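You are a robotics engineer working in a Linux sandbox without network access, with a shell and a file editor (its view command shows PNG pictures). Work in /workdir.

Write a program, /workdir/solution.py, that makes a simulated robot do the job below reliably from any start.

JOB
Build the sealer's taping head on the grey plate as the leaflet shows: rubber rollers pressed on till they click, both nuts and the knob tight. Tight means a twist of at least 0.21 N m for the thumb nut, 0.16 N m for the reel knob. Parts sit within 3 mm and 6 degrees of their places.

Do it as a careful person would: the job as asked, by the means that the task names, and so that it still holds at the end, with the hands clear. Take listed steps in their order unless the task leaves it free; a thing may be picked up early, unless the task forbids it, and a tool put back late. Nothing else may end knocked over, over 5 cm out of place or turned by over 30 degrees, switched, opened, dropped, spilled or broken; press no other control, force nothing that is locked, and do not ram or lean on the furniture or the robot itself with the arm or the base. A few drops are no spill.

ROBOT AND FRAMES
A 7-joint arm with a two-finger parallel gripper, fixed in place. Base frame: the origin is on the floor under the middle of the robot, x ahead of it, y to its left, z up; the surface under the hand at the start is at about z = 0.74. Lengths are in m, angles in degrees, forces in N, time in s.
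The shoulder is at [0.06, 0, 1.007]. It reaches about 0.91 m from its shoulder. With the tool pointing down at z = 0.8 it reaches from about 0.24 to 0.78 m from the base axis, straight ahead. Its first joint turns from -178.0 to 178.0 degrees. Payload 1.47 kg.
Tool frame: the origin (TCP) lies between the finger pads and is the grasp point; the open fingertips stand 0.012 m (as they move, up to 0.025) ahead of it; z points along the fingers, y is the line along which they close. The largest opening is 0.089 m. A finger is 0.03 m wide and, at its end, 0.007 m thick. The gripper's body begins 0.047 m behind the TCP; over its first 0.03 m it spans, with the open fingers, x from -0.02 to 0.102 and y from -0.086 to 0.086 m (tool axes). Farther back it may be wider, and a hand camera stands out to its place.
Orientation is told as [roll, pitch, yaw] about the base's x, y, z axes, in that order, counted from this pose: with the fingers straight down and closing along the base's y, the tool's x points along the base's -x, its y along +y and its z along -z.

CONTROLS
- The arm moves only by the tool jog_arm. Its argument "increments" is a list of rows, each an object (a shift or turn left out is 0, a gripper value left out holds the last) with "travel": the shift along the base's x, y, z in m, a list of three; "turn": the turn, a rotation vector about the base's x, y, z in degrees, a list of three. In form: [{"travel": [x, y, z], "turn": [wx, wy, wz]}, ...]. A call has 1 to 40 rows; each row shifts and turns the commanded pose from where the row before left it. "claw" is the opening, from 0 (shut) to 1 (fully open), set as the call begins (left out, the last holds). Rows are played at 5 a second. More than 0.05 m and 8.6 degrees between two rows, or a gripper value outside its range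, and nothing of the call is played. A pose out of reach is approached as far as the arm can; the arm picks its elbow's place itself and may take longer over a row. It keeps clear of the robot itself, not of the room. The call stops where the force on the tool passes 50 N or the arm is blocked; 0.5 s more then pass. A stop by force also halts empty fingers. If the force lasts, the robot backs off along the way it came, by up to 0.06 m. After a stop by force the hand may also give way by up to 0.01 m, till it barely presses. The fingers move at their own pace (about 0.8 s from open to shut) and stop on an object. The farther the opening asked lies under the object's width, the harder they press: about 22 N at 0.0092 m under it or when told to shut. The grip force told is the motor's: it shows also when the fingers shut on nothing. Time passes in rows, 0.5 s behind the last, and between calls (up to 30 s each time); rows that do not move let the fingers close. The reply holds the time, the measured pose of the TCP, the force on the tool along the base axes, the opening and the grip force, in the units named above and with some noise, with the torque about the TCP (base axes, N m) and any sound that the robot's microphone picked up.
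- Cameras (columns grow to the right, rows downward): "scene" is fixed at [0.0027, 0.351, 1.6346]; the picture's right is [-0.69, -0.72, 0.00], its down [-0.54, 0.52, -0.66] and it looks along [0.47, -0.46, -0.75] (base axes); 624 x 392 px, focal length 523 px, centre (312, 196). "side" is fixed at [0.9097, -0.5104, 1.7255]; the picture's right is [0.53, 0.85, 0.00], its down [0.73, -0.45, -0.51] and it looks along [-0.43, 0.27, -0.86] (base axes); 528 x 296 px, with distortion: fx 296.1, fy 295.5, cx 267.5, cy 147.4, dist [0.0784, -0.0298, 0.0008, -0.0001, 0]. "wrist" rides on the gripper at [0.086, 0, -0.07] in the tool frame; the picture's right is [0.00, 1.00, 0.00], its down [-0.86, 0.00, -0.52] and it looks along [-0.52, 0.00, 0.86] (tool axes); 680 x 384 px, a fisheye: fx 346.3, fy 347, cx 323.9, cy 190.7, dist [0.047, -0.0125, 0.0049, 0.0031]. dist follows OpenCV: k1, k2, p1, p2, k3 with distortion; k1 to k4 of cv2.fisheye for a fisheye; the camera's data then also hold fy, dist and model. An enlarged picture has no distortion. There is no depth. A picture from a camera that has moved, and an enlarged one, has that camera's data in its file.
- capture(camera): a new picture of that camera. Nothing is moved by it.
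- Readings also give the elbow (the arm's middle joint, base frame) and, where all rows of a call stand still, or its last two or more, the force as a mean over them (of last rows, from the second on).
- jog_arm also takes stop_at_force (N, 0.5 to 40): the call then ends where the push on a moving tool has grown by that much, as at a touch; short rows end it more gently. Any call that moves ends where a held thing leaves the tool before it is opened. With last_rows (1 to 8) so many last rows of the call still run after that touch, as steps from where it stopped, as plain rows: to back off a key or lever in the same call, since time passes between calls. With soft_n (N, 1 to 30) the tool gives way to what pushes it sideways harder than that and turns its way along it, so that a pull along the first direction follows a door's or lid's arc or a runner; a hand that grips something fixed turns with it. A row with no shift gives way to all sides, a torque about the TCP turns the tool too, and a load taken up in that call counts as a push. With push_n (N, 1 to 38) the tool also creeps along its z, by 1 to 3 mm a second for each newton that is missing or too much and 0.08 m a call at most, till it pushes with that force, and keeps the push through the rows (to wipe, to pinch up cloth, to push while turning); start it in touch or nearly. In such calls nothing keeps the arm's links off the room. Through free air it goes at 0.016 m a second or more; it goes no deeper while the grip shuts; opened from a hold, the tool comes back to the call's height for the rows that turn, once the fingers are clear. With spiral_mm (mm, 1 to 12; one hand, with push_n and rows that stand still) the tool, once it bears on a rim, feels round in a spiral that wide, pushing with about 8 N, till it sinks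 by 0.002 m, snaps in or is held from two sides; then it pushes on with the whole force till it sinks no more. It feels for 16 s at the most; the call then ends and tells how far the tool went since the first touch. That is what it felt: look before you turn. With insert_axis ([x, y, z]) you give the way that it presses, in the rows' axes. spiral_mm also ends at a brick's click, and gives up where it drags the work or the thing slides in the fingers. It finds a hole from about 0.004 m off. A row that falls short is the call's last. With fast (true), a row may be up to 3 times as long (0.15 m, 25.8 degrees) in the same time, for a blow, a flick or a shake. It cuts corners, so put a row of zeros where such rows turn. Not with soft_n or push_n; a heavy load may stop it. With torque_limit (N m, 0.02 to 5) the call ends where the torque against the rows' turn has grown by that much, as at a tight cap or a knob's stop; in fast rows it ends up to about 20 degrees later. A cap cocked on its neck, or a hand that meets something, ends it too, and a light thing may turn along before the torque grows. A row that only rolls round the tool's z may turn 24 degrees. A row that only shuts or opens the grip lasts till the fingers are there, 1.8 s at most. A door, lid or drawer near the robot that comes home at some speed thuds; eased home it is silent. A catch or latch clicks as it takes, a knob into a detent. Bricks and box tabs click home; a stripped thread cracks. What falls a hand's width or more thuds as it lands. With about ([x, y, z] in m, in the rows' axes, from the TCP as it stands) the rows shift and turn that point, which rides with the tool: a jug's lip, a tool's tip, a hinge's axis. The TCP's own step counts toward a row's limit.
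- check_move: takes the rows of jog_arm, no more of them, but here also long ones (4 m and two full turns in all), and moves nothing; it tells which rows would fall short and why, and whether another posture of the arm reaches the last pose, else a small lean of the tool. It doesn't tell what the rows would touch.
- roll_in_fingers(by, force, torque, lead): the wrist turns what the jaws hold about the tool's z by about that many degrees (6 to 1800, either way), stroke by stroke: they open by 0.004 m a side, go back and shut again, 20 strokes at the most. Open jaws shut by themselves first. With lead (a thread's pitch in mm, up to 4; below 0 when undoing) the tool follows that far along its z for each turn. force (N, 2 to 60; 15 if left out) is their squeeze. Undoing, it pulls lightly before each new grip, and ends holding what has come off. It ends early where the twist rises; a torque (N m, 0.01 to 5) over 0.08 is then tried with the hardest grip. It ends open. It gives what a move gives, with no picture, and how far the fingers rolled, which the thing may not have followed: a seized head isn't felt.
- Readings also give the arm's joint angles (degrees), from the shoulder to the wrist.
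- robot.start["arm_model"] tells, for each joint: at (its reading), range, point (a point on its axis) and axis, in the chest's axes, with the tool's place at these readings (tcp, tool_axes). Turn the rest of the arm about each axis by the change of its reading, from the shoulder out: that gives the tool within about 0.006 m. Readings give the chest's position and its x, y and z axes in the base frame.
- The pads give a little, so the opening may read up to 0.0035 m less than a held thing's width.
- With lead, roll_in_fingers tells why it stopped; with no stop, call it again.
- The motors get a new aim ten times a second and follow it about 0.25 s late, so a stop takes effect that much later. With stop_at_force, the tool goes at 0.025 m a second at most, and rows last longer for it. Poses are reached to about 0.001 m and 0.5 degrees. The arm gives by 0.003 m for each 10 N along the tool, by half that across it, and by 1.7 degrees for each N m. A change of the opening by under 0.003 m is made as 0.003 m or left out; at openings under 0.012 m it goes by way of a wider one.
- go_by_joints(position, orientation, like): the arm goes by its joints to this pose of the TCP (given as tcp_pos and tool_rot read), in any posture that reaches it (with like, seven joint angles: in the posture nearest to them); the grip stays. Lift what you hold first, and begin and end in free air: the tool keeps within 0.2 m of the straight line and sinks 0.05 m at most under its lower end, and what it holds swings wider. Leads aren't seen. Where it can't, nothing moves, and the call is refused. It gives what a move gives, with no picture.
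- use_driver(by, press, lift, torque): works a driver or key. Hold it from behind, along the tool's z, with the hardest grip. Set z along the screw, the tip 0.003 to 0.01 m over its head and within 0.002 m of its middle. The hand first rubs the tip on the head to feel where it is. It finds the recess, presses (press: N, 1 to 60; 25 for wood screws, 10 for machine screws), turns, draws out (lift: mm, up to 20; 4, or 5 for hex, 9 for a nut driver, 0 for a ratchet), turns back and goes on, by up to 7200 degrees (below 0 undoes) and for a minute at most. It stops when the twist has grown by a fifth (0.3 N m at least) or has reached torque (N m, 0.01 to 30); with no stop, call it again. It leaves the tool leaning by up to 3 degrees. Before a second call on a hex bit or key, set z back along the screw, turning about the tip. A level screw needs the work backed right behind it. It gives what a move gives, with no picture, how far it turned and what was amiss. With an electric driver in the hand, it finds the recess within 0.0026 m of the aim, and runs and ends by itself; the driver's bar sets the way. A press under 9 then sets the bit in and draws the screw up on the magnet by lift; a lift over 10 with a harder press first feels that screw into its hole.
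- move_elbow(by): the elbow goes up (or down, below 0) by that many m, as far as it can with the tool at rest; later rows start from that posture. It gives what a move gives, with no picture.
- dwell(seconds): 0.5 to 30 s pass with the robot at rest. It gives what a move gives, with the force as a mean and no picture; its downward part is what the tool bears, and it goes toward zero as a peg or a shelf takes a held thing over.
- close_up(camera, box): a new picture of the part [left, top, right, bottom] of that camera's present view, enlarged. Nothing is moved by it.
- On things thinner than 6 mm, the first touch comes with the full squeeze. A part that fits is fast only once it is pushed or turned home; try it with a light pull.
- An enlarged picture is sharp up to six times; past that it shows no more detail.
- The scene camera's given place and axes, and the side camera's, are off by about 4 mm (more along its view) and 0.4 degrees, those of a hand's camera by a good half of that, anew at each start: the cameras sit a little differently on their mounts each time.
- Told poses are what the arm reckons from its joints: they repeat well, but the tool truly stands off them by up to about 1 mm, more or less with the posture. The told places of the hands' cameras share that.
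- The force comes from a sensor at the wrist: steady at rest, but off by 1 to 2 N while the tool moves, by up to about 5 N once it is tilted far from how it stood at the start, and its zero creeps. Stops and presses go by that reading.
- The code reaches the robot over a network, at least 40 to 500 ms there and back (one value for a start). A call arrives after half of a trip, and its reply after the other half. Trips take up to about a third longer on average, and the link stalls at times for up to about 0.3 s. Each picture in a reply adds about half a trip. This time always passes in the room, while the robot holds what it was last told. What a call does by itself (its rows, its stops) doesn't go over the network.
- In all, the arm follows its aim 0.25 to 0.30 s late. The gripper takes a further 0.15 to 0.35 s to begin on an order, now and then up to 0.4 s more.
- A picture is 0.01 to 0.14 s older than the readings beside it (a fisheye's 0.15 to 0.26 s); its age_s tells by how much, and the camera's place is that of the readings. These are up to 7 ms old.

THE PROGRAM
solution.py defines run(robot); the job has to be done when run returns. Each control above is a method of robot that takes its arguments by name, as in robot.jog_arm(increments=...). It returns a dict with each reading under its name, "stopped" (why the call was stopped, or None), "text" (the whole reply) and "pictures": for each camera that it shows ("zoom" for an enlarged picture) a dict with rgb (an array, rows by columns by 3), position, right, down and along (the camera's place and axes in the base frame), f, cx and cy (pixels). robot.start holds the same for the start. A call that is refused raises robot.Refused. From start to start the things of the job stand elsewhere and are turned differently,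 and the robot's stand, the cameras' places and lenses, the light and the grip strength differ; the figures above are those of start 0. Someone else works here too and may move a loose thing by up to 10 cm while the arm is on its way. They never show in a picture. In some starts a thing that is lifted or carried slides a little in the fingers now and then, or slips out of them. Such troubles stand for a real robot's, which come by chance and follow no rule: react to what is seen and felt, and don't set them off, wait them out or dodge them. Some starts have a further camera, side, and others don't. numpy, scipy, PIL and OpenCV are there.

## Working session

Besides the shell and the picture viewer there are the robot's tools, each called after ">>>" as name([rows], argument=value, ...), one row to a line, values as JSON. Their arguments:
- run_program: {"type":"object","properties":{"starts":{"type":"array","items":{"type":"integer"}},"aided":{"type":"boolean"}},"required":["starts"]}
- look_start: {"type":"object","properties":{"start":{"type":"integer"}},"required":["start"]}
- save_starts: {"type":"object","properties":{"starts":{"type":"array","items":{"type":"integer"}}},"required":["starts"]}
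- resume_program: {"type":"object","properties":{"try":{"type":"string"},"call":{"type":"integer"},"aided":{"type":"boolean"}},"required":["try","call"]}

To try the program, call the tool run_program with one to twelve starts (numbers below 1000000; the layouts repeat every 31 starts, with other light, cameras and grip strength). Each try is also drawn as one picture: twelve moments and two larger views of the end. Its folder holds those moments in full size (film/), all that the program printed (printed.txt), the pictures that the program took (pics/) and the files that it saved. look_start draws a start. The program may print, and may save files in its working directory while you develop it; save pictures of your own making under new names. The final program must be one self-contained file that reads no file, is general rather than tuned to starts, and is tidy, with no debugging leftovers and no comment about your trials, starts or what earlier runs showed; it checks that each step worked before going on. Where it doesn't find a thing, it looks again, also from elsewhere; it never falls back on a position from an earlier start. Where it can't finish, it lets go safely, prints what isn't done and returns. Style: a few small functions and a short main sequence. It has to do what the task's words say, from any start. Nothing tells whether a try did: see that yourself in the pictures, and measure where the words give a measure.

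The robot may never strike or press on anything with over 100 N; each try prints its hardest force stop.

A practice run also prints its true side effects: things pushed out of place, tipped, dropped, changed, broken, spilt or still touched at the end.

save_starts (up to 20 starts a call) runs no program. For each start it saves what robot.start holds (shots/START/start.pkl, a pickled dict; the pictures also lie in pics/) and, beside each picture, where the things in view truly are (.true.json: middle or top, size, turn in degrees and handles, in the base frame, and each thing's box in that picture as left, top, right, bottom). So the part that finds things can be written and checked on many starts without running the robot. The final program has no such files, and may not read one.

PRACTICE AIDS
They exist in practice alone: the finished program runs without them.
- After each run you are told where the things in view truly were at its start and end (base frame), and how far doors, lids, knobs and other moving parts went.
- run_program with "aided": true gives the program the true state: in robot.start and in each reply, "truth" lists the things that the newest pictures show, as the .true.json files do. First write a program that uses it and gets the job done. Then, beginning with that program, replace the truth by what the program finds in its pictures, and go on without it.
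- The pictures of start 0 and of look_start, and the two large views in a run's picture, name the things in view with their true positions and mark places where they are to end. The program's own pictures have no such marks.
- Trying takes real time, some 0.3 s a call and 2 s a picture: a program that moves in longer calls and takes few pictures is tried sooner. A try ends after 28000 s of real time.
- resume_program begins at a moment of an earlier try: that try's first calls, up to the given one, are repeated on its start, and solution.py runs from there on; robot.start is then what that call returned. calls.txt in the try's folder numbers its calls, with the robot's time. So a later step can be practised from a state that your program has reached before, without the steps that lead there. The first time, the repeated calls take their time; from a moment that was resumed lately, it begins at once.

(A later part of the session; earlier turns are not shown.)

```bash
cd /workdir; cat m_arm.py m_plan.py
```

```text
# ---------------------------------------------------------------- the arm

WIDEST = 0.089
DOWN = pose(turn=(0, 180, 0))


def frame(axes, origin):
    T = pose(origin)
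    T[:3, :3] = Rotation.from_matrix(np.transpose(axes)).as_matrix()
    return T


class Arm:
    """Kinematics, for the posture with the elbow up and in the upright plane through the wrist."""

    def __init__(self, start):
        model, chest = start['arm_model'], frame(start['chest axes'], start['chest position'])
        self.points, self.axes = apply(chest, model['point']), np.array(model['axis']) @ chest[:3, :3].T
        self.at, (low, high) = np.array(model['at']), np.transpose(model['range'])
        self.low, self.high = low + [15, 15, 0, 33, 55, 25, 7], high - [15, 15, 0, 5, 55, 15, 7]
        self.tool, self.shoulder = chest @ frame(model['tool_axes'], model['tcp']), self.points[0]
        self.column = fill([cyl(*self.shoulder[:2] / MM, 100, TABLE / MM, self.shoulder[2] / MM + 60)], 0.02)

    def forward(self, joints):
        """The tool's pose, and a point and the direction of each joint's axis."""
        T, points, axes = np.eye(4), [], []
        for turn, point, axis in zip(Rotation.from_rotvec(self.axes * (joints - self.at)[:, None], degrees=True).as_matrix(),
                                     self.points, self.axes):
            points.append(apply(T, point))
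            axes.append(T[:3, :3] @ axis)
            T[:3, 3] += T[:3, :3] @ (point - turn @ point)
            T[:3, :3] = T[:3, :3] @ turn
        return T @ self.tool, np.array(points), np.array(axes)

    def bearing(self, point):
        return np.degrees(np.arctan2(point[1] - self.shoulder[1], point[0] - self.shoulder[0]))

    def solve(self, goal):
        """Joint angles for a tool pose, or None if it is not within comfortable reach."""
        bearing = self.bearing(apply(goal, (0, 0, -0.25)))
        spin = bearing - np.degrees(np.arctan2(-goal[0, 1], goal[1, 1])) + 180
        for bend in (55, -25):
            joints = self.converge(np.array([bearing, 25, 0, 80, 0, bend, spin], float), goal)
            if joints is not None and ((joints > self.low) & (joints < self.high)).all():
                return joints
        return None

    def converge(self, joints, goal):
        used = [0, 1, 3, 4, 5, 6]
        for _ in range(15):
            T, points, axes = self.forward(joints)
            error = np.append(goal[:3, 3] - T[:3, 3], np.radians(rotation_of(goal @ inv(T))))
            if abs(error).max() < 1e-3:
                return (joints + 180) % 360 - 180
            jacobian = np.hstack([np.cross(axes, T[:3, 3] - points), axes]).T
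            change = np.degrees(np.linalg.lstsq(jacobian[:, used], error, rcond=1e-3)[0])
            joints[used] += change / max(1, abs(change).max() / 25)
        return None


class Trouble(Exception):
    """A step that did not work out."""


class Hand:
    """The gripper and the hand camera, commanded by absolute poses."""

    def __init__(self, robot):
        self.robot, self.reading, self.arm = robot, robot.start, Arm(robot.start)
        self.lens = robot.start['pictures']['wrist']
        self.told_mount = self.mount = inv(self.pose) @ frame([self.lens[k] for k in ('right', 'down', 'along')], self.lens['position'])
        self.aim, self.sounds = self.pose, ''

    @property
    def pose(self):
        turn = Rotation.from_euler('xyz', self.reading['tool_rot'], degrees=True)
        return pose(self.reading['tcp_pos'], turn.as_rotvec(degrees=True)) @ DOWN

    @property
    def opening(self):
        return self.reading['gripper_width']

    @property
    def joints(self):
        return np.array(self.reading['joint angles'])

    def do(self, control, aim=None, **arguments):
        """Call a control; returns why it stopped early, or None."""
        try:
            self.reading = getattr(self.robot, control)(**arguments)
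        except self.robot.Refused as why:
            raise Trouble(f'{control} was refused: {why}')
        self.aim = self.pose if aim is None or self.reading['stopped'] or apart(aim, self.pose) > 3 * MM else aim
        self.sounds += str(self.reading.get('heard') or '')
        return self.reading['stopped']

    def move(self, goal, stride=0.03, **options):
        """Go in a straight line."""
        shift, turn = goal[:3, 3] - self.aim[:3, 3], rotation_of(goal @ inv(self.aim))
        count = min(int(max(np.linalg.norm(shift) / stride, np.linalg.norm(turn) / 7)) + 1, 39)
        rows = [{'travel': (shift / count).tolist(), 'turn': (turn / count).tolist()}] * count + [{}]
        return self.do('jog_arm', goal, increments=rows, **options)

    def reach(self, goal, **options):
        """Go in a straight line, and get there."""
        for _ in range(3):
            stopped = self.move(goal, **options)
            if stopped:
                raise Trouble(stopped)
            if apart(goal, self.pose) <= 3 * MM:
                return
        raise Trouble('the arm fell short')

    def fly(self, goal, joints, halvings=3):
        """Go by the joints, through free air; a way that is refused in one piece is gone in two."""
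        angles = Rotation.from_matrix((goal @ DOWN)[:3, :3]).as_euler('xyz', degrees=True)
        try:
            stopped = self.do('go_by_joints', goal, position=goal[:3, 3].tolist(), orientation=angles.tolist(), like=joints.tolist())
        except Trouble:
            if not halvings:
                return self.reach(goal)
            halfway = (self.joints + joints) / 2
            self.fly(self.arm.forward(halfway)[0], halfway, halvings - 1)
            return self.fly(goal, joints, halvings - 1)
        if stopped:
            raise Trouble(stopped)

    def grip(self, opening):
        self.do('jog_arm', self.aim, increments=[{}] * 6, claw=float(np.clip(opening / WIDEST, 0, 1)))

    def look(self):
        return View(self.robot.capture(camera='wrist')['pictures']['wrist'], self.pose, self.opening)

    def look_closely(self, points):
        """An enlarged picture of the part of the view that holds the points."""
        pixels = project(self.lens, apply(inv(self.pose @ self.mount), points))
        size = np.array(self.lens['rgb'].shape[1::-1])
        half = np.clip(np.ptp(pixels, axis=0).max() / 2 + 25, 70, size.min() / 2)
        middle = np.clip((pixels.min(0) + pixels.max(0)) / 2, half, size - half)
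        region = [int(edge) for edge in (*(middle - half), *(middle + half))]
        return View(self.robot.close_up(camera='wrist', box=region)['pictures']['zoom'], self.pose, self.opening)


# ---------------------------------------------------------------- planning grasps

PAD, CARRY = 11 * MM, TABLE + 0.115
ANY = tuple(range(0, 360, 15))
Grip = namedtuple('Grip', 'frame width spare shift', defaults=(16 * MM, 0))
Plan = namedtuple('Plan', 'grip place tool goal')


def across(height, width, spins=(0,), aside=0):
    """Grips that close across a part's axis (mm, degrees)."""
    return [Grip(pose((0, 0, height * MM), (0, 0, spin)) @ DOWN @ pose((0, aside * MM, 0)), width * MM) for spin in spins]


def endwise(length):
    return [Grip(pose((0, 0, length / 2 * MM), (90, 0, 0)), length * MM)]


def tube_grips(length, width):
    return endwise(length) + across(length / 2, width)


GRIPS = {'long arm': across(45, 18, ANY), 'short arm': across(45, 18, ANY), 'knurled roller': across(44, 22),
         'guide roller': across(44, 19), 'spacer': across(47, 16), 'cover': across(13.5, 40, (0, 180)), 'nut': across(14, 27.5),
         'red roller': across(37, 34), 'black roller': across(37, 34), 'brush': across(37, 34, (90, 270)),
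         'hub': across(58, 22, ANY), 'tape': across(41, 19, aside=44.5) + across(41, 19, aside=-44.5), 'knob': across(16, 39)}
OTHER_GRIPS = {'knurled roller': tube_grips(55, 22), 'guide roller': tube_grips(55, 19), 'spacer': tube_grips(58, 16),
               'red roller': tube_grips(50, 34), 'black roller': tube_grips(50, 34), 'nut': across(10, 27.5), 'knob': across(13, 39),
               'brush': endwise(48) + across(37, 34, aside=-8) + across(37, 34, (180,), 8),
               'cover': across(18, 3, (0, 180), 18.5) + across(18, 3, (0, 180), -18.5)}
TO_LET_GO = 8 * MM


def awkward_grips(kind):
    """Grips for a part that has fallen or is hemmed in: the fingers open less, and may stand to one side."""
    return [grip._replace(spare=10 * MM, shift=shift * MM) for grip in GRIPS[kind] + OTHER_GRIPS.get(kind, []) for shift in (0, -7, 7)]


def likenesses(kind):
    """The turns that leave a part as it was."""
    spins = [pose(turn=(0, 0, spin)) for spin in (ANY if kind in ROUND else [0])]
    end_for_end = pose((0, 0, SHAPES[kind][0].z0 + SHAPES[kind][0].z1), (0, 180, 0))
    return spins + [spin @ end_for_end for spin in spins if kind in TUBES + ('tape', 'brush')]


@cache
def hand_boxes(opening):
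    """Middles and half sizes of boxes around the hand, in the tool frame; the first two are the fingertips."""
    wide = opening / 2 / MM + 45
    solids = finger_solids(opening) + [box(-20, 20, -wide, wide, -77, -47), box(0, 118, -30, 30, -125, -50),
                                       box(-40, 40, -65, 65, -170, -77), box(-68, 0, -28, 28, -155, -78),
                                       box(-48, 48, -48, 48, -290, -170)]
    return np.array([[(s.x, s.y, (s.z0 + s.z1) / 2), (s.a, s.b, (s.z1 - s.z0) / 2)] for s in solids]).transpose(1, 0, 2)


def undersides(tool, opening):
    """How low each of the hand's boxes comes."""
    middles, halves = hand_boxes(opening)
    return apply(tool, middles)[:, 2] - halves @ abs(tool[2, :3])


def gap(tool, opening, points):
    """The distance from the hand to the nearest of the points (30 mm at most)."""
    middles, halves = hand_boxes(opening)
    local = apply(inv(tool), points)
    local = local[((local > (middles - halves).min(0) - 0.03) & (local < (middles + halves).max(0) + 0.03)).all(1)]
    return np.linalg.norm(np.maximum(abs(local[:, None] - middles) - halves, 0), axis=2).min(initial=0.03)


def forearm_gap(arm, joints, points):
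    _, pivots, axes = arm.forward(joints)
    middles = pivots[5] - np.linspace(0, 0.3, 7)[:, None] * axes[4]
    tall = points[points[:, 2] > middles[:, 2].min() - 0.09]
    return min(middles[:, 2].min() - TABLE, np.linalg.norm(tall[:, None] - middles, axis=2).min(initial=1)) - 0.06


def tilt(T):
    return np.degrees(np.arccos(min(abs(T[2, 2]), 1)))


def merit(arm, tool, opening, points, floor):
    """How good a pose is to take or leave a part in (roomy, upright, easy to reach); not above zero if it won't do."""
    room = undersides(tool, opening)[2:].min() - floor - 2 * MM
    room = room > 0 and min(room, gap(tool, opening, points[points[:, 2] > floor + MM]))
    joints = [arm.solve(raised(tool, height)) for height in (0, CARRY - floor + 0.015)] if room > 1.5 * MM else [None]
    if any(q is None for q in joints) or abs(joints[0] - joints[1]).max() > 50 or forearm_gap(arm, joints[0], points) < 5 * MM:
        return 0
    strain = 0.3 * tilt(tool) + 40 * abs(tool[2, 1]) + (joints[0][4] / 50) ** 2 + (joints[0][6] / 70) ** 2
    return 30 + 12 * np.log(min(room, 12 * MM) / MM) - strain


def clear_of_floors(hold, width, rests):
    """The tool's pose on a part, slid along the pads till the fingers clear the floor in each rest; None if it leans too far."""
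    for place, floor in rests:
        tool = place @ hold
        if tool[2, 2] > -0.45 or abs(tool[2, 1]) > 0.55:
            return None
        up = tool[2, :3] * (1, 0, 1)
        hold = hold @ pose(up / (up @ up) * max(floor - undersides(tool, width)[:2].min(), 0))
    return hold if all(undersides(place @ hold, width)[2:].min() > floor + 4 * MM for place, floor in rests) else None


def grasps(arm, thing, grips, leans, goal, points):
    """The ways to take a part that will also do for leaving it as it rests in the goal, each with its worth."""
    floor, later = bottom(thing.kind, thing.pose), (goal, bottom(thing.kind, goal))
    places, higher = [thing.pose @ likeness for likeness in likenesses(thing.kind)], points[points[:, 2] > floor + MM]
    for grip, lean in product(grips, leans):
        reach, opening = finger_reach(grip.width), grip.width + grip.spare
        centred = grip.frame @ pose(turn=(0, lean, 0)) @ pose((grip.shift, 0, PAD - reach))
        for place in places:
            hold = clear_of_floors(centred, grip.width, [later, (place, floor + 2 * MM)])
            if hold is None:
                continue
            x, _, z = apply(inv(hold), grip.frame[:3, 3])
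            depth, tool = min(0.015 - abs(x), reach - z, 8 * MM) / MM, place @ hold
            if depth > -1 and gap(hold, opening, cloud(thing.kind)) > MM and gap(tool, grip.width, higher) > 2 * MM:
                value = merit(arm, tool, opening, points, floor) + 12 * np.log((depth + 1.5) / 9.5)
                if value > 0:
                    yield value / (1 + sum(abs(tool - other).max() < 0.3 for other in thing.shunned)), Plan(grip, place, tool, None)


def best_goal(arm, kind, grip, held, goals, points, suits=lambda index: True):
    """The merit of the best suitable goal for a part that is held in this way, and that goal."""
    values = [merit(arm, goal @ inv(held), grip.width + TO_LET_GO, points, bottom(kind, goal)) for goal in goals]
    return next(((values[k], goals[k]) for k in np.argsort(values)[::-1] if values[k] > 0 and suits(k)), (0, None))


def plan(arm, thing, grips, leans, goals, points, suits=lambda index: True):
    """The best way to take a part and bring it to one of the goals, or None."""
    ways = sorted(grasps(arm, thing, grips, leans, goals[0], points), key=lambda pair: -pair[0]) if goals else []
    found, record = None, 0
    for value, way in ways[:30]:
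        if value > record + 2:
            other, goal = best_goal(arm, thing.kind, way.grip, inv(way.tool) @ way.place, goals, points, suits)
            if min(value, other) > record:
                found, record = way._replace(goal=goal), min(value, other)
    return found


def ways_to_rest(kind):
    return sorted(RESTS.get(kind, [UPRIGHT]) + [(0, -90, 0)] * (kind in ROUND), key=np.linalg.norm)


def free_places(arm, kind, turn, table, points):
    """Poses for a part on bare table, well inside its edges and within easy reach."""
    def leeway(spots):
        return np.minimum(taken.query(spots[:, :2])[0], table.margin(spots) - 0.04)

    taken, spots, goals = cKDTree(points[:, :2]), np.insert(np.mgrid[-1:1:0.015, -1:1:0.015].reshape(2, -1).T, 2, TABLE, 1), []
    spots = spots[abs(np.hypot(*(spots - arm.shoulder)[:, :2].T) - 0.48) < 0.17]
    worth = leeway(spots)
    for _ in range(6):
        spot = spots[worth.argmax()]
        worth[np.linalg.norm(spots - spot, axis=1) < 0.08] = -1
        goals += [pose(spot, (0, 0, yaw)) @ resting(kind, turn) for yaw in range(0, 360, 30)]
    return [goal for goal in goals if leeway(apply(goal, some(cloud(kind), 200))).min() > 0.018]


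def plan_regrasp(arm, thing, table, points, seats):
    """A way to stand a part up ready for its seat; or to lay it so that it can be stood up next; or just to move it."""
    def leads_on(goal):
        moved = Thing(kind, goal)
        if goal[2, 2] > 0.99:
            return not seats or plan(arm, moved, GRIPS[kind], [0], seats, points)
        return any(value > 25 for value, _ in grasps(arm, moved, GRIPS[kind], (30, -30, 60, -60), pose(), points))

    kind = thing.kind
    for choosy, turn in product((True, False), ways_to_rest(kind)):
        goals = free_places(arm, kind, turn, table, points)
        suits = cache(lambda index: not choosy or leads_on(goals[index]))
        for grips, every in ((GRIPS[kind], 10 if any(turn) else 5), (awkward_grips(kind), 15)):
            found = plan(arm, thing, grips, range(-180, 180, every), goals, points, suits)
            if found:
                return found
    return None


# ---------------------------------------------------------------- the leaflet's steps

Step = namedtuple('Step', 'kind base seat tip yaws')


def step(kind, at, height, tip, yaws=ANY, base='plate'):
    """A part, its seat on the plate or on an arm (mm), the height of the pin's tip, and the turns that it may have."""
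    return Step(kind, base, pose(np.array([*at, height]) * MM), (tip - height) * MM, yaws)


STEPS = [step('long arm', ROW[1], DECK, 68, [-99]), step('short arm', ROW[4], DECK, 68, [-78]),
         step('knurled roller', ROW[2], DECK, 68), step('guide roller', ROW[3], DECK, 68),
         step('spacer', ROW[0], DECK, 88), step('spacer', ROW[5], DECK, 88),
         step('cover', (-62.65, 45), DECK + 58, 88, [0, 180]),
         step('nut', ROW[0], DECK + 63, 88), step('nut', ROW[5], DECK + 63, 88),
         step('red roller', (92, 0), 7.3, 60, base='long arm'), step('black roller', (74, 0), 7.3, 60, base='short arm'),
         step('brush', (-63.7, -30), DECK, 36, [0]), step('hub', SPINDLE, DECK, 87, [0, 90, 180, 270]),
         step('tape', SPINDLE, DECK + 3, DECK + 45), step('knob', SPINDLE, DECK + 64, 87)]
```

```bash
cd /workdir; cat v_core.py v_parts.py v_fit.py
```

```text
"""Builds the carton sealer's taping head.

The hand camera surveys the table, and shape models are fitted to the edges in its pictures. Each part is then
taken, measured in the fingers, brought over its pin and let down by touch, in the order of the leaflet.
"""
import re
from collections import namedtuple
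from contextlib import suppress
from functools import cache, lru_cache
from itertools import cycle, product

import cv2
import numpy as np
from scipy.spatial import cKDTree
from scipy.spatial.transform import Rotation


# ---------------------------------------------------------------- shapes and poses

MM = 0.001
Solid = namedtuple('Solid', 'kind x y a b z0 z1')


def cyl(x, y, radius, z0, z1, kind='cyl'):
    return Solid(kind, *(MM * np.array([x, y, radius, radius, z0, z1])))


def hole(x, y, radius, z0, z1):
    return cyl(x, y, radius, z0, z1, 'hole')


def box(x0, x1, y0, y1, z0, z1):
    return Solid('box', *(MM * np.array([(x0 + x1) / 2, (y0 + y1) / 2, abs(x1 - x0) / 2, abs(y1 - y0) / 2, z0, z1])))


def pose(shift=(0, 0, 0), turn=(0, 0, 0)):
    """A 4x4 pose from a shift (m) and a rotation vector (degrees)."""
    T = np.eye(4)
    T[:3, :3] = Rotation.from_rotvec(np.array(turn, float), degrees=True).as_matrix()
    T[:3, 3] = shift
    return T


inv = np.linalg.inv


def apply(T, points):
    return np.asarray(points) @ T[:3, :3].T + T[:3, 3]


def raised(T, height):
    return pose((0, 0, height)) @ T


def rotation_of(T):
    return Rotation.from_matrix(T[:3, :3]).as_rotvec(degrees=True)


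def apart(T, other):
    """How far two poses differ (m); a degree counts as a millimetre."""
    return max(np.linalg.norm((T - other)[:3, 3]), np.linalg.norm(rotation_of(T @ inv(other))) * MM)


def hidden(points, eye, solids, margin=-0.3 * MM):
    """Which points have one of the solids between them and the eye."""
    ray = eye - points + 1e-9
    result = np.zeros(len(points), bool)
    for s in solids:
        if s.kind == 'hole':
            continue
        start = points - [s.x, s.y, (s.z0 + s.z1) / 2]
        half = np.array([s.a, s.b, (s.z1 - s.z0) / 2]) + margin
        ends = np.array([(-half - start) / ray, (half - start) / ray])
        enter, leave = ends.min(0).max(1), ends.max(0).min(1)
        if s.kind == 'cyl':
            speed = (ray[:, :2] ** 2).sum(1)
            middle = -(start[:, :2] * ray[:, :2]).sum(1) / speed
            square = middle ** 2 - ((start[:, :2] ** 2).sum(1) - half[0] ** 2) / speed
            chord = np.sqrt(np.maximum(square, 0))
            enter, leave = np.maximum(enter, middle - chord), np.minimum(leave, middle + chord)
        result |= np.maximum(enter, 0) < np.minimum(leave, 1)
    return result


def line(a, b, step):
    a, b = np.array(a), np.array(b)
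    length = np.linalg.norm(b - a)
    t = np.linspace(0, 1, int(length / step + 0.437) + 2)[1:-1, None]
    return np.hstack([a + t * (b - a), 0 * t + (b - a) / length])


def circle(s, z, step):
    t = np.linspace(0, 2 * np.pi, max(12, int(2 * np.pi * s.a / step)), endpoint=False)
    return np.column_stack([s.x + s.a * np.cos(t), s.y + s.a * np.sin(t), z + 0 * t, -np.sin(t), np.cos(t), 0 * t])


def all_edges(solids, eye, step):
    found = []
    for s in solids:
        if s.kind == 'box':
            corners = [(s.x + i * s.a, s.y + j * s.b) for i, j in ((-1, -1), (1, -1), (1, 1), (-1, 1))]
            for a, b in zip(corners, corners[1:] + corners[:1]):
                found += [line((*a, z), (*b, z), step) for z in (s.z0, s.z1)]
                found.append(line((*a, s.z0), (*a, s.z1), step))
            continue
        found += [circle(s, z, step / 2 if s.kind == 'hole' else step) for z in (s.z0, s.z1)]
        distance = np.hypot(eye[0] - s.x, eye[1] - s.y)
        if s.kind == 'cyl' and distance > 1.5 * s.a:
            for side in (-1, 1):
                t = np.arctan2(eye[1] - s.y, eye[0] - s.x) + side * np.arccos(s.a / distance)
                rim = (s.x + s.a * np.cos(t), s.y + s.a * np.sin(t))
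                found.append(line((*rim, s.z0), (*rim, s.z1), step))
    return np.vstack(found)


def edges(solids, eye, step):
    """Points and tangents of the edges and outlines that the eye sees, in the solids' own frame."""
    found = all_edges(solids, eye, step)
    found = found[~hidden(found[:, :3], eye, solids)]
    return found[:, :3], found[:, 3:]


def fill(solids, step):
    """A grid of points inside the solids and outside their holes."""
    blocks = []
    for s in solids:
        if s.kind != 'hole':
            spans = ((s.x - s.a, s.x + s.a), (s.y - s.b, s.y + s.b), (s.z0, s.z1))
            grid = np.stack(np.meshgrid(*(np.linspace(a, b, int((b - a) / step) + 2) for a, b in spans)), -1).reshape(-1, 3)
            blocks.append(grid if s.kind == 'box' else grid[np.hypot(*(grid[:, :2] - [s.x, s.y]).T) < s.a + step / 4])
    points = np.vstack(blocks)
    for s in solids:
        if s.kind == 'hole':
            points = points[np.hypot(*(points[:, :2] - [s.x, s.y]).T) > s.a]
    return points


# ---------------------------------------------------------------- the parts (sizes in mm)

def tube(radius, height, bore=4.55):
    """Its chamfers make a tube look a little smaller than it is."""
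    return [cyl(0, 0, radius - 0.07, 0.5, height - 0.4), hole(0, 0, bore, 0.4, height - 0.4)]


def swing_arm(length):
    return tube(9.05, 56) + [box(-10.9, length + 10.9, -10.9, 10.9, 0.4, 7.3), hole(length / 2, 0, 4, 0, 7.3),
                             cyl(length, 0, 3.92, 7.3, 58.9)]


def screw_cap(radius, height, boss_radius, boss_height):
    return [cyl(0, 0, radius, boss_height, height), cyl(0, 0, boss_radius, 0, boss_height), hole(0, 0, 4.77, 0, height)]


DECK = 12
ROW = [(-147.65 + 34 * k, 45) for k in range(6)]
SPINDLE = (105.3, 15)
SHAPES = {
    'plate': [box(-164.9, 164.9, -79.9, 79.9, 3.2, 10.8), cyl(*SPINDLE, 4.95, DECK, 75), cyl(*SPINDLE, 3.92, 75, 85.5)]
    + [cyl(*at, 3.92, DECK, 67 if 0 < k < 5 else 86.5) for k, at in enumerate(ROW)]
    + [cyl(*at, 2.92, DECK, 25) for at in ((-120.9, -0.4), (-4.2, 8.8))]
    + [cyl(x, -30, 2.92, DECK, 35) for x in (-72.7, -54.7)],
    'long arm': swing_arm(92),
    'short arm': swing_arm(74),
    'knurled roller': tube(10.9, 55, 4.7),
    'guide roller': tube(9.5, 55),
    'spacer': tube(8.05, 57.8),
    'cover': [box(-98.8, 98.8, -19.85, 19.85, 0.4, 4.8), box(-49.6, 49.6, 17.15, 19.85, 4.8, 15.8),
              box(-49.6, 49.6, -19.85, -17.15, 4.8, 15.8), hole(-85, 0, 4.75, 0, 4.8), hole(85, 0, 4.75, 0, 4.8)],
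    'nut': screw_cap(13.75, 14.7, 8, 4.7),
    'red roller': tube(17, 50) + [hole(0, 0, 8.7, 0.4, 49.6)],
    'black roller': tube(17, 50) + [hole(0, 0, 8.7, 0.4, 49.6)],
    'brush': [box(-16.9, 16.9, -9, 9, 0.2, 47.7), box(-13, 13, -25, -9, 4, 45),
              hole(-9, 0, 3.9, 0.2, 47.7), hole(9, 0, 3.9, 0.2, 47.7)],
    'hub': tube(11.1, 64, 5.55) + [cyl(0, 0, 45.9, 0.4, 2.7), box(-36.8, 36.8, -1.9, 1.9, 2.7, 44),
                                   box(-1.9, 1.9, -36.8, 36.8, 2.7, 44)],
    'tape': tube(53.9, 48, 37.9),
    'knob': screw_cap(19.95, 19.7, 9.5, 7),
    'peg board': [box(-103.5, 103.5, -61.5, 61.5, 0.5, 7.5)] + [cyl(x, y, 3, 7.5, 22) for x in (-76.5, 0, 76.5) for y in (-35.5, 35.5)],
    'leaflet': [box(51, 135, 61, 77, 0, 0.1), cyl(165, 56, 22, 0, 0.1), box(49.5, 191, 16, 84, -0.1, 0), box(-210, 210, 4, 310, -1, 0)],
}


@cache
def cloud(kind):
    """Points that fill a part."""
    return fill(SHAPES[kind], (4 if kind in ('plate', 'leaflet', 'peg board', 'tape') else 2.5) * MM)


# ---------------------------------------------------------------- fitting shapes to pictures

def finger_reach(opening):
    """How far the fingertips stand ahead of the TCP at this opening."""
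    return float(np.interp(opening, [0, 0.02, 0.04, 0.06, 0.075, 0.089], [0.025, 0.0248, 0.0234, 0.0202, 0.0166, 0.012]))


def finger_solids(opening):
    """The fingers and their links in the tool frame."""
    gap, tip = opening / 2 / MM, finger_reach(opening) / MM
    steps = [(15.5, 0, 7, -40, 0), (11, 0, 14, -40, -17), (16, 1, 25, -60, -36), (16, 10, 42, -75, -48)]
    return [box(-wide, wide, side * (gap + inner), side * (gap + outer), tip + back, tip + front)
            for wide, inner, outer, back, front in steps for side in (-1, 1)]


class View:
    """A picture of the hand camera, with the pose of the tool that carried it."""

    def __init__(self, picture, tool, opening):
        self.data, self.tool, self.fingers = picture, tool, finger_solids(opening)

    def smoothed(self):
        return cv2.GaussianBlur(self.data['rgb'].astype(np.float32), (0, 0), 0.8)

    @lru_cache(4)
    def slopes(self):
        return np.dstack([cv2.Scharr(self.smoothed(), -1, *d, scale=1 / 32) for d in ((1, 0), (0, 1))])

    def eye(self, mount):
        return (self.tool @ mount)[:3, 3]

    def pixels(self, mount, points):
        return project(self.data, apply(inv(self.tool @ mount), points))

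    def inside(self, pixels):
        return ((pixels > 2) & (pixels < np.array(self.data['rgb'].shape[1::-1]) - 3)).all(-1)

    def sees(self, mount, points, margin=MM):
        """Which points are in the picture and not behind the fingers."""
        behind = hidden(apply(inv(self.tool), points), mount[:3, 3], self.fingers, margin)
        return self.inside(self.pixels(mount, points)) & ~behind


def project(data, points):
    """Pixels of points given in the camera frame."""
    depth, off_axis = np.maximum(points[..., 2], 1e-3), np.hypot(points[..., 0], points[..., 1]) + 1e-9
    scale = 1 / depth
    if data.get('model') == 'fisheye':
        angle = np.arctan2(off_axis, depth)
        scale = angle * np.polyval([*data['dist'][::-1], 1], angle ** 2) / off_axis
    return points[..., :2] * scale[..., None] * [data['f'], data.get('fy', data['f'])] + [data['cx'], data['cy']]


def sample(image, pixels):
    pixels = pixels.astype(np.float32)
    return np.dstack([cv2.remap(image[..., i:i + 3], pixels, None, cv2.INTER_LINEAR)
                      for i in range(0, image.shape[2], 3)])


Matches = namedtuple('Matches', 'points normals pixels weights metres')


def match_edges(view, mount, solids, place, reach, others=()):
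    """For the model's visible edge points, the best picture edge within reach along each normal."""
    to_camera = inv(view.tool @ mount) @ place
    eye = inv(to_camera)[:3, 3]
    points, tangents = edges(solids, eye, 1.5 * MM)
    pixels = project(view.data, apply(to_camera, points))
    keep = view.sees(mount, apply(place, points), 0.7 * MM)
    for other in others:
        to_other = inv(other.pose) @ place
        keep &= ~hidden(apply(to_other, points), apply(to_other, eye), SHAPES[other.kind], MM)
    if not keep.any():
        return None
    points, pixels = points[keep], pixels[keep]
    along = project(view.data, apply(to_camera, points + 1e-4 * tangents[keep])) - pixels
    along /= np.linalg.norm(along, axis=1, keepdims=True) + 1e-9
    normals = along[:, ::-1] * [1, -1]
    metres = np.linalg.norm(points - eye, axis=1) / view.data['f']
    span = max(reach / np.median(metres), 2)
    offsets = np.arange(-int(span) - 1, int(span) + 2)
    track = pixels[:, None] + offsets[:, None] * normals[:, None]
    slopes = sum(sample(view.slopes(), track + k * along[:, None]) for k in (-2, 0, 2)) / 3
    across, sideways = (np.linalg.norm(slopes[..., :3] * d[:, :1, None] + slopes[..., 3:] * d[:, 1:, None], axis=2)
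                        for d in (normals, along))
    middle = across[:, 1:-1]
    peaks = (middle >= across[:, :-2]) & (middle > across[:, 2:]) & view.inside(track[:, 1:-1])
    strength = np.maximum(across - 2.5 * sideways - 1, 0)[:, 1:-1] * peaks
    best = (np.sqrt(strength) * np.exp(-(offsets[1:-1] / span) ** 2)).argmax(1)
    rows = np.arange(len(points))
    a, b, c = (across[rows, best + k] for k in range(3))
    shift = offsets[best + 1] + np.clip((a - c) / (2 * (a + c - 2 * b) - 1e-6), -0.5, 0.5)
    weights = strength[rows, best] / (strength[rows, best] + 6)
    return Matches(points, normals, pixels + shift[:, None] * normals, weights, metres)


def misses(view, mount, place, found):
    """How far (m) each matched edge lies from the model's."""
    pixels = project(view.data, apply(inv(view.tool @ mount) @ place, found.points))
    return ((pixels - found.pixels) * found.normals).sum(1) * found.metres


def nudged(T, change):
    """A pose shifted (mm), and perhaps turned (degrees), in its own frame."""
    return T @ pose(np.multiply(change[:3], MM), change[3:] if len(change) > 3 else (0, 0, 0))


def fit(views, mount, thing, spread, reaches, others=(), pivot=None, mount_spread=None):
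    """Bring a model onto the edges in the views; spread is how far (mm, degrees) each freedom may be off.

    Returns its pose, the camera mount, and the share of its visible edges that the pictures bear out.
    """
    spread = np.array([*spread, *(mount_spread or [])], float)
    x, share, solids, place = np.zeros(len(spread)), 0, SHAPES[thing.kind], thing.pose
    pivot = place if pivot is None else pivot

    def unpack(x):
        return nudged(pivot, x[:6]) @ inv(pivot) @ place, nudged(mount, x[6:]) if mount_spread else mount

    def residuals(x, pairs):
        return np.concatenate([misses(view, *unpack(x)[::-1], found) for view, found in pairs]) / MM

    for reach in reaches:
        pairs = [(view, match_edges(view, unpack(x)[1], solids, unpack(x)[0], reach * MM, others)) for view in views]
        pairs = [pair for pair in pairs if pair[1]]
        if not pairs:
            return place, mount, 0
        error, strength = residuals(x, pairs), np.concatenate([found.weights for _, found in pairs])
        slope = np.transpose([residuals(x + 0.01 * unit, pairs) - error for unit in np.eye(len(x))]) / 0.01
        step = 0 * x
        for _ in range(8):
            weight = 10 * strength / (1 + ((error + slope @ step) / (reach / 3)) ** 2) ** 2
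            step = -np.linalg.solve(slope.T @ (slope * weight[:, None]) + np.diag(spread ** -2),
                                    slope.T @ (weight * error) + x / spread ** 2)
        x = x + step
        share = np.mean((strength > 0.2) & (abs(error + slope @ step) < reaches[-1] / 2))
    return *unpack(x), share
```

```bash
cd /workdir; cat v_find.py v_search.py
```

```text
# ---------------------------------------------------------------- finding things

TABLE = 0.74
CELL, RUNG, RUNGS = 2 * MM, 4 * MM, 23


def tones(rgb, white):
    """Brightness and two colour ratios (logarithmic), against the picture's light background."""
    logs = np.log(rgb + 12)
    tone = np.dstack([logs.mean(2), logs[..., 0] - logs[..., 1], logs[..., 2] - logs[..., 1]])
    return tone - np.float32([np.percentile(tone[::6, ::6, 0], 78), *white])


class Layers:
    """Maps from above at a ladder of heights: the edges that the views agree on, and the colours."""

    def __init__(self, views, mount, white=(0, 0), rungs=RUNGS):
        self.views, self.mount = views, mount
        eyes = np.array([view.eye(mount) for view in views])
        side = 8 * int((eyes[:, 2].max() - TABLE) * 2.2 / CELL / 8)
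        self.corner = eyes[:, :2].min(0) - side * CELL / 2
        starts = np.round((eyes[:, :2] - eyes[:, :2].min(0)) / CELL).astype(int)
        self.shape = tuple(starts.max(0) + side)
        self.edges, self.tones = np.zeros((rungs, *self.shape), np.complex64), np.zeros((rungs, *self.shape, 3), np.float16)
        images, coarse = [tones(view.smoothed(), white) for view in views], np.mgrid[3.5:side:8, 3.5:side:8].transpose(1, 2, 0)
        for rung in range(rungs):
            total = np.zeros((*self.shape, 6), np.float32)
            for view, image, (i, j) in zip(views, images, starts):
                points = np.insert(self.corner + (coarse + (i, j)) * CELL, 2, TABLE + rung * RUNG, axis=2)
                total[i:i + side, j:j + side] += self.from_above(view, image, points, side)
            if rung == 0:
                self.seen = total[..., 5] > 0.25
            total /= total[..., 5:] + 0.02
            self.edges[rung], self.tones[rung] = total[..., 0] + 1j * total[..., 1], total[..., 2:5]

    def from_above(self, view, image, points, side):
        """One view laid onto a level: doubled edge direction, tones and one, each times the view's weight there."""
        eye, pixels = view.eye(self.mount), view.pixels(self.mount, points)
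        weight = view.sees(self.mount, points.reshape(-1, 3), 4 * MM).reshape(points.shape[:2])
        weight = cv2.erode(weight.astype(np.float32), None) * ((eye[2] - points[..., 2]) / np.linalg.norm(points - eye, axis=2)) ** 4
        flat = sample(image, cv2.resize(pixels, (side, side)))
        dx, dy = (cv2.Scharr(flat, -1, *d, scale=1 / 32) for d in ((0, 1), (1, 0)))
        xx, yy, xy = (cv2.transform(term, np.ones((1, 3))) for term in (dx * dx, dy * dy, dx * dy))
        norm = xx + yy + 0.03 ** 2
        return np.dstack([(yy - xx) / norm, -2 * xy / norm, flat, np.ones_like(xx)]) * cv2.resize(weight.astype(np.float32), (side, side))[..., None]

    def offsets(self, points, yaw):
        """Where in the flattened maps these points lie, turned by yaw and seen from a cell at their foot."""
        i, j, rung = np.round(apply(pose(turn=(0, 0, yaw)), points) / [CELL, CELL, RUNG]).astype(int).T
        return (np.clip(rung, 0, RUNGS - 1) * self.shape[0] + i) * self.shape[1] + j

    def places(self, cells):
        rung, i, j = np.unravel_index(cells, self.edges.shape)
        return np.column_stack([self.corner[0] + i * CELL, self.corner[1] + j * CELL, TABLE + rung * RUNG])


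class Table:
    """The tabletop, found by its long straight edges: its pose, its colour, and the wall at its right end."""

    SIZE = np.array([0.7, 1.2])

    def __init__(self, layers):
        cells = np.flatnonzero(layers.seen)
        spots, edges, found = layers.places(cells), layers.edges.take(cells), []
        for yaw in np.arange(-70, 70, 0.5):
            (front, x), (ends, y) = (self.sides(spots, edges, np.radians(yaw + 90 * k), self.SIZE[k], *span)
                                     for k, span in enumerate(((0.4, 0.9), (-0.5, 0.3))))
            found.append((front + ends, yaw, x, y))
        _, yaw, x, y = max(found)
        self.pose = pose(turn=(0, 0, yaw)) @ pose((x, y, TABLE))
        self.white = np.median(layers.tones.reshape(-1, 3)[cells[self.margin(spots) > 0], 1:].astype(float), axis=0)
        self.wall = apply(self.pose, fill([box(-500, 400, -625, -615, 0, 500)], 0.02))

    @staticmethod
    def sides(spots, edges, angle, apart, low, high):
        """The strength of the best two lines across this direction and so far apart, and their middle."""
        along, middles = spots[:, :2] @ [np.cos(angle), np.sin(angle)], np.arange(low, high, 2 * CELL)
        lines, bounds = np.histogram(along, np.arange(-1.5, 1.5, 2 * CELL), weights=-(edges * np.exp(-2j * angle)).real)
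        strength = sum(np.interp(middles + side * apart / 2, bounds[1:] - CELL, lines) for side in (-1, 1))
        return strength.max(), middles[strength.argmax()]

    def margin(self, points):
        """How far inside the edges the points lie."""
        return (self.SIZE / 2 - abs(apply(inv(self.pose), points)[..., :2])).min(-1)


TONES = {'plate': (-.73, -.07, .11), 'cover': (-.25, .09, -.55), 'leaflet': (-.55, .1, -.54), 'peg board': (-.2, -.07, .1),
         'tape': (-.29, .2, -.37), 'hub': (-.6, -.68, .12), 'long arm': (-.42, -.33, .31), 'short arm': (.07, -.01, .04),
         'red roller': (-.62, .84, 0), 'black roller': (-1.08, -.01, .07), 'brush': (-.38, .47, -.55),
         'knob': (-.97, -.02, .09), 'nut': (-.62, .17, -.62), 'knurled roller': (-.5, .13, -.44),
         'guide roller': (-.48, -.48, -.23), 'spacer': (-.2, -.01, .03)}
POLISHED = (.15, -.01, .05)
TUBES = ('knurled roller', 'guide roller', 'spacer', 'red roller', 'black roller')
ROUND = TUBES + ('tape', 'nut', 'knob')
DECKS = {'plate': DECK * MM, 'peg board': 8 * MM}
UPRIGHT, LYING, OVERTURNED = (0, 0, 0), (0, 90, 0), (180, 0, 0)
RESTS = {'leaflet': [(60, 0, 0)], 'brush': [UPRIGHT, (-90, 0, 0), (90, 0, 0), LYING]}
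RESTS |= dict.fromkeys(('red roller', 'black roller'), [LYING, UPRIGHT])
RESTS |= dict.fromkeys(('knurled roller', 'guide roller', 'spacer', 'tape'), [UPRIGHT, LYING])
RESTS |= dict.fromkeys(('long arm', 'short arm'), [UPRIGHT, (92, 0, 0), (-92, 0, 0)])
RESTS |= dict.fromkeys(('nut', 'knob'), [UPRIGHT, LYING, OVERTURNED])


def bottom(kind, place):
    return apply(place, cloud(kind))[:, 2].min()


def resting(kind, turn):
    """A part turned so, with the middle of its first solid over the origin and its lowest point at zero."""
    T, first = pose(turn=turn), SHAPES[kind][0]
    middle = apply(T, (first.x, first.y, (first.z0 + first.z1) / 2))
    lowest = bottom(kind, T) if any(turn) and kind != 'leaflet' else 0
    return pose((-middle[0], -middle[1], -lowest)) @ T


def some(rows, count):
    return rows[np.random.default_rng(0).permutation(len(rows))[:count]]


def marks(solids, rest):
    """What shows of a resting part from above: rows of edge points with tangents, face points, and points around it."""
    eye = apply(inv(rest), (0, 0, 1))
    points, tangents = edges(solids, eye, CELL)
    rims = np.hstack([apply(rest, points), tangents @ rest[:3, :3].T])
    faces = fill(solids[:1] + [s for s in solids if s.kind == 'hole'], CELL)
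    faces = apply(rest, faces[~hidden(faces + 1.5 * MM * rest[2, :3], eye, solids, 0.2 * MM)])
    around = apply(rest, edges(solids[:1], eye, CELL)[0])
    around[:, :2] += 6 * MM * np.sign(around[:, :2])
    return rims[(abs(rims[:, 5]) < 0.9) & (rims[:, 2] < RUNGS * RUNG)], faces, around


class Template:
    """A part that rests in a given way, to be tried at cells of the layers."""

    def __init__(self, layers, kind, rest):
        self.polished = kind == 'spacer' and abs(rest[2, 2]) < 0.5
        self.layers, self.tone = layers, np.float32(POLISHED if self.polished else TONES[kind])
        self.grey = abs(self.tone[1:]).max() < 0.15
        self.leeway = np.float32((0.35 if self.grey else 0.8, *np.hypot((0.14, 0.18), 0.35 * self.tone[1:])))
        self.rims, self.faces, self.around = marks(SHAPES[kind], rest)
        self.streaks = np.hstack([self.faces, 0 * self.faces + rest[:3, 2]])

    def outline(self, cells, rims, yaw=0):
        headings = np.exp(-2j * (np.arctan2(rims[:, 4], rims[:, 3]) + np.radians(yaw))).astype(np.complex64)
        return sum((self.layers.edges.take(cells + offset, mode='clip') * heading).real
                   for offset, heading in zip(self.layers.offsets(rims[:, :3], yaw), headings)) / len(rims)

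    def tones(self, cells, points, yaw):
        return (self.layers.tones.reshape(-1, 3).take(cells + offset, 0, mode='clip') for offset in self.layers.offsets(points, yaw))

    def colour(self, cells, points, yaw=0):
        return sum((1 + (((tone - self.tone) / self.leeway) ** 2).sum(-1)) ** -2
                   for tone in self.tones(cells, points, yaw)) / len(points)

    def score(self, cells, yaw, count):
        faces, around = some(self.faces, count // 5), some(self.around, count // 5)
        inside, outside = (np.mean([tone[:, 0] for tone in self.tones(cells, points, yaw)], 0) for points in (faces, around))
        too_faint = np.clip((0.6 * self.tone[0] - inside + outside) * np.sign(self.tone[0]), 0, 0.4) * self.grey
        gleam = self.outline(cells, some(self.streaks, count // 3), yaw) - 0.3 if self.polished else 0
        return self.outline(cells, some(self.rims, count), yaw) + np.minimum(self.colour(cells, faces, yaw), 0.5) - too_faint + gleam


def best(cells, scores, count):
    return cells[np.argpartition(-scores, min(count, len(scores) - 1))[:count]]


def guesses(layers, kind, rest, cells, count=6):
    """The likeliest poses of a part that rests in this way, with their scores."""
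    first, upright, template = SHAPES[kind][0], abs(rest[2, 2]) > 0.99, Template(layers, kind, rest)
    rims, faces = template.rims, template.faces
    core = some(faces[np.hypot(*faces[:, :2].T).argsort()[:60]], 8)
    cells = cells[np.max([template.colour(cells, core, yaw) for yaw in (0, 60, 120)], 0) > 0.12]
    if upright and first.kind == 'cyl':
        cells = best(cells, template.outline(cells, some(rims[abs((rims[:, :2] * rims[:, 3:5]).sum(1)) < 1e-6], 30)), 3000)
    step = max(np.degrees(1.5 * CELL / np.hypot(*rims[:, :2].T).max()), 1.5)
    found, result = [], []
    for yaw in [0] if upright and kind in ROUND else np.arange(0, 180 if kind in TUBES else 360, step):
        kept = best(cells, template.outline(cells, some(rims, 10), yaw), 4000)
        kept = best(kept, template.score(kept, yaw, 30), 150)
        found.append(np.column_stack([template.score(kept, yaw, 150), layers.places(kept), 0 * kept + yaw]))
    found = np.vstack(found)
    while len(found) and len(result) < count:
        score, x, y, z, yaw = found[found[:, 0].argmax()]
        result.append((score, pose((x, y, z), (0, 0, yaw)) @ rest))
        found = found[np.hypot(*(found[:, 1:3] - (x, y)).T) > 15 * MM]
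    return result


class Thing:
    """Something on the table. It is sure once its way of resting is known; shunned are the grasps that failed on it."""

    def __init__(self, kind, place):
        self.kind, self.pose, self.sure, self.fitted, self.shunned = kind, place, False, False, []

    @property
    def points(self):
        return apply(self.pose, cloud(self.kind))

    @property
    def middle(self):
        return apply(self.pose, cloud(self.kind).mean(0))

    @property
    def outline(self):
        return some(self.points, 300)

    def is_like(self, other):
        turn = rotation_of(other.pose @ inv(self.pose))
        return other.kind == self.kind and apart(pose(other.middle - self.middle, turn), pose()) < 0.012

    def hides(self, points, eye, solids=slice(None)):
        return hidden(apply(inv(self.pose), points), apply(inv(self.pose), eye), SHAPES[self.kind][solids])


def settle(thing, views, mount, others, reaches, loose=0.03):
    """Fit a resting thing to the views, its height and tilt only so loosely; returns the share borne out, and the result."""
    place, _, share = fit(views, mount, thing, (4, 4, 0.6 * loose, 2 * loose, 2 * loose, 4), reaches, others, pose(thing.middle))
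    return share, Thing(thing.kind, place)


def top(pairs):
    return max(pairs, key=lambda pair: pair[0])


def round_about(kind, place, step):
    """A thing at this place and at the eight next to it."""
    return [Thing(kind, pose((x, y, 0)) @ place) for x, y in product((-step, 0, step), repeat=2)]


def in_sight(thing, views, mount, others):
    """How much of a thing the views would show, that is neither inside nor behind the others."""
    points = some(thing.points, 100)
    return 1 - np.mean([np.any([other.hides(points, view.eye(mount)) for other in others], 0) for view in views])


def enough(kind):
    """The share of a part's edges that a close look must bear out; fluted rims and bristles fit their shapes less well."""
    return {'nut': 0.33, 'knob': 0.33, 'brush': 0.45}.get(kind, 0.55)


def mistaken_for(kind):
    """The turns that leave a part looking much the same, though it isn't."""
    solids = SHAPES[kind]
    if kind in ('long arm', 'short arm'):
        return [pose((solids[-1].x, 0, 0), (0, 0, 180))]
    return [pose((0, 0, solids[0].z0 + solids[0].z1), OVERTURNED)] * (kind in ('nut', 'knob'))


def floor_under(thing, others):
    """The height of the table, or of a plate under the thing's middle, whichever is nearer to its lowest point."""
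    under = [other.kind for other in others if other.hides([thing.middle - (0, 0, 0.2)], thing.middle, slice(1))[0]]
    return min((TABLE + DECKS.get(kind, 0) for kind in under + ['table']), key=lambda z: abs(z - bottom(thing.kind, thing.pose)))


def at_rest(thing, others):
    """The thing's pose, set level and stood on its floor where it is nearly so."""
    up, middle = thing.pose[2, :3], thing.middle
    ups = [pose(turn=turn)[2, :3] for turn in RESTS.get(thing.kind, [UPRIGHT])]
    ups += [up * (1, 1, 0) / (np.hypot(*up[:2]) + 1e-9)] * (thing.kind in ROUND)
    turn = np.degrees(np.cross(thing.pose[:3, :3] @ max(ups, key=up.dot), (0, 0, 1)))
    level = pose(middle, turn) @ pose(-middle) @ thing.pose
    place = level if abs(apply(level, cloud(thing.kind)) - thing.points)[:, 2].max() < 3 * MM else thing.pose
    height = bottom(thing.kind, place) - floor_under(thing, others)
    return raised(place, -height) if height < 4 * MM else place


def free_cells(layers, table, known):
    """The cells where a part may rest: on the table, or on or against something flat."""
    ground = np.zeros(layers.shape, np.uint8)
    for thing in known:
        points = thing.points - [*layers.corner, TABLE]
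        i, j, rung = np.round(points / [CELL, CELL, RUNG]).astype(int).T
        inside = (i >= 0) & (j >= 0) & (i < ground.shape[0]) & (j < ground.shape[1])
        np.maximum.at(ground, (i[inside], j[inside]), np.clip(rung[inside], 0, 2 if thing.kind == 'peg board' else 9))
    ground = cv2.dilate(ground, None, iterations=2)
    free = np.flatnonzero((ground < 4) & layers.seen)
    free = free[table.margin(layers.places(free)) > 0.012]
    nearby = cv2.dilate(ground * (ground < 4), None, iterations=8)
    return np.unique([free + ground.size * level.take(free).astype(int) for level in (ground, nearby)])


def nearest(views, mount, thing):
    return sorted(views, key=lambda view: np.linalg.norm(view.eye(mount) - thing.middle))


def looks_the_same(thing, mount, now, earlier):
    """Whether two sets of views show the same colours at a thing's place."""
    views, points = [nearest(views, mount, thing)[0] for views in (now, earlier)], some(thing.points, 200)[None]
    new, old = (sample(tones(view.smoothed(), (0, 0)), view.pixels(mount, points)) for view in views)
    return np.median(np.linalg.norm(new - old, axis=2)) < 0.11


def locate(layers, table, kind, known):
    """The places where the layers may show a part of this kind beside the known things, the best first, with their scores."""
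    turns, cells, found = RESTS.get(kind, [UPRIGHT]), free_cells(layers, table, known), []
    for turn in turns:
        for score, place in guesses(layers, kind, resting(kind, turn), cells):
            views = nearest(layers.views, layers.mount, Thing(kind, place))[:3]
            share, thing = settle(Thing(kind, place), views, layers.mount, known, (4, 3, 2, 1.5), 1 if any(turn) else 0.03)
            thing.sure = not any(turn)
            unusual = sum((turn != turns[0], bottom(kind, place) > TABLE + 10 * MM))
            found.append((score + 1.5 * share + in_sight(thing, views, layers.mount, known) - 1 - 0.2 * unusual, thing))
    return sorted(found, key=lambda pair: -pair[0])
```

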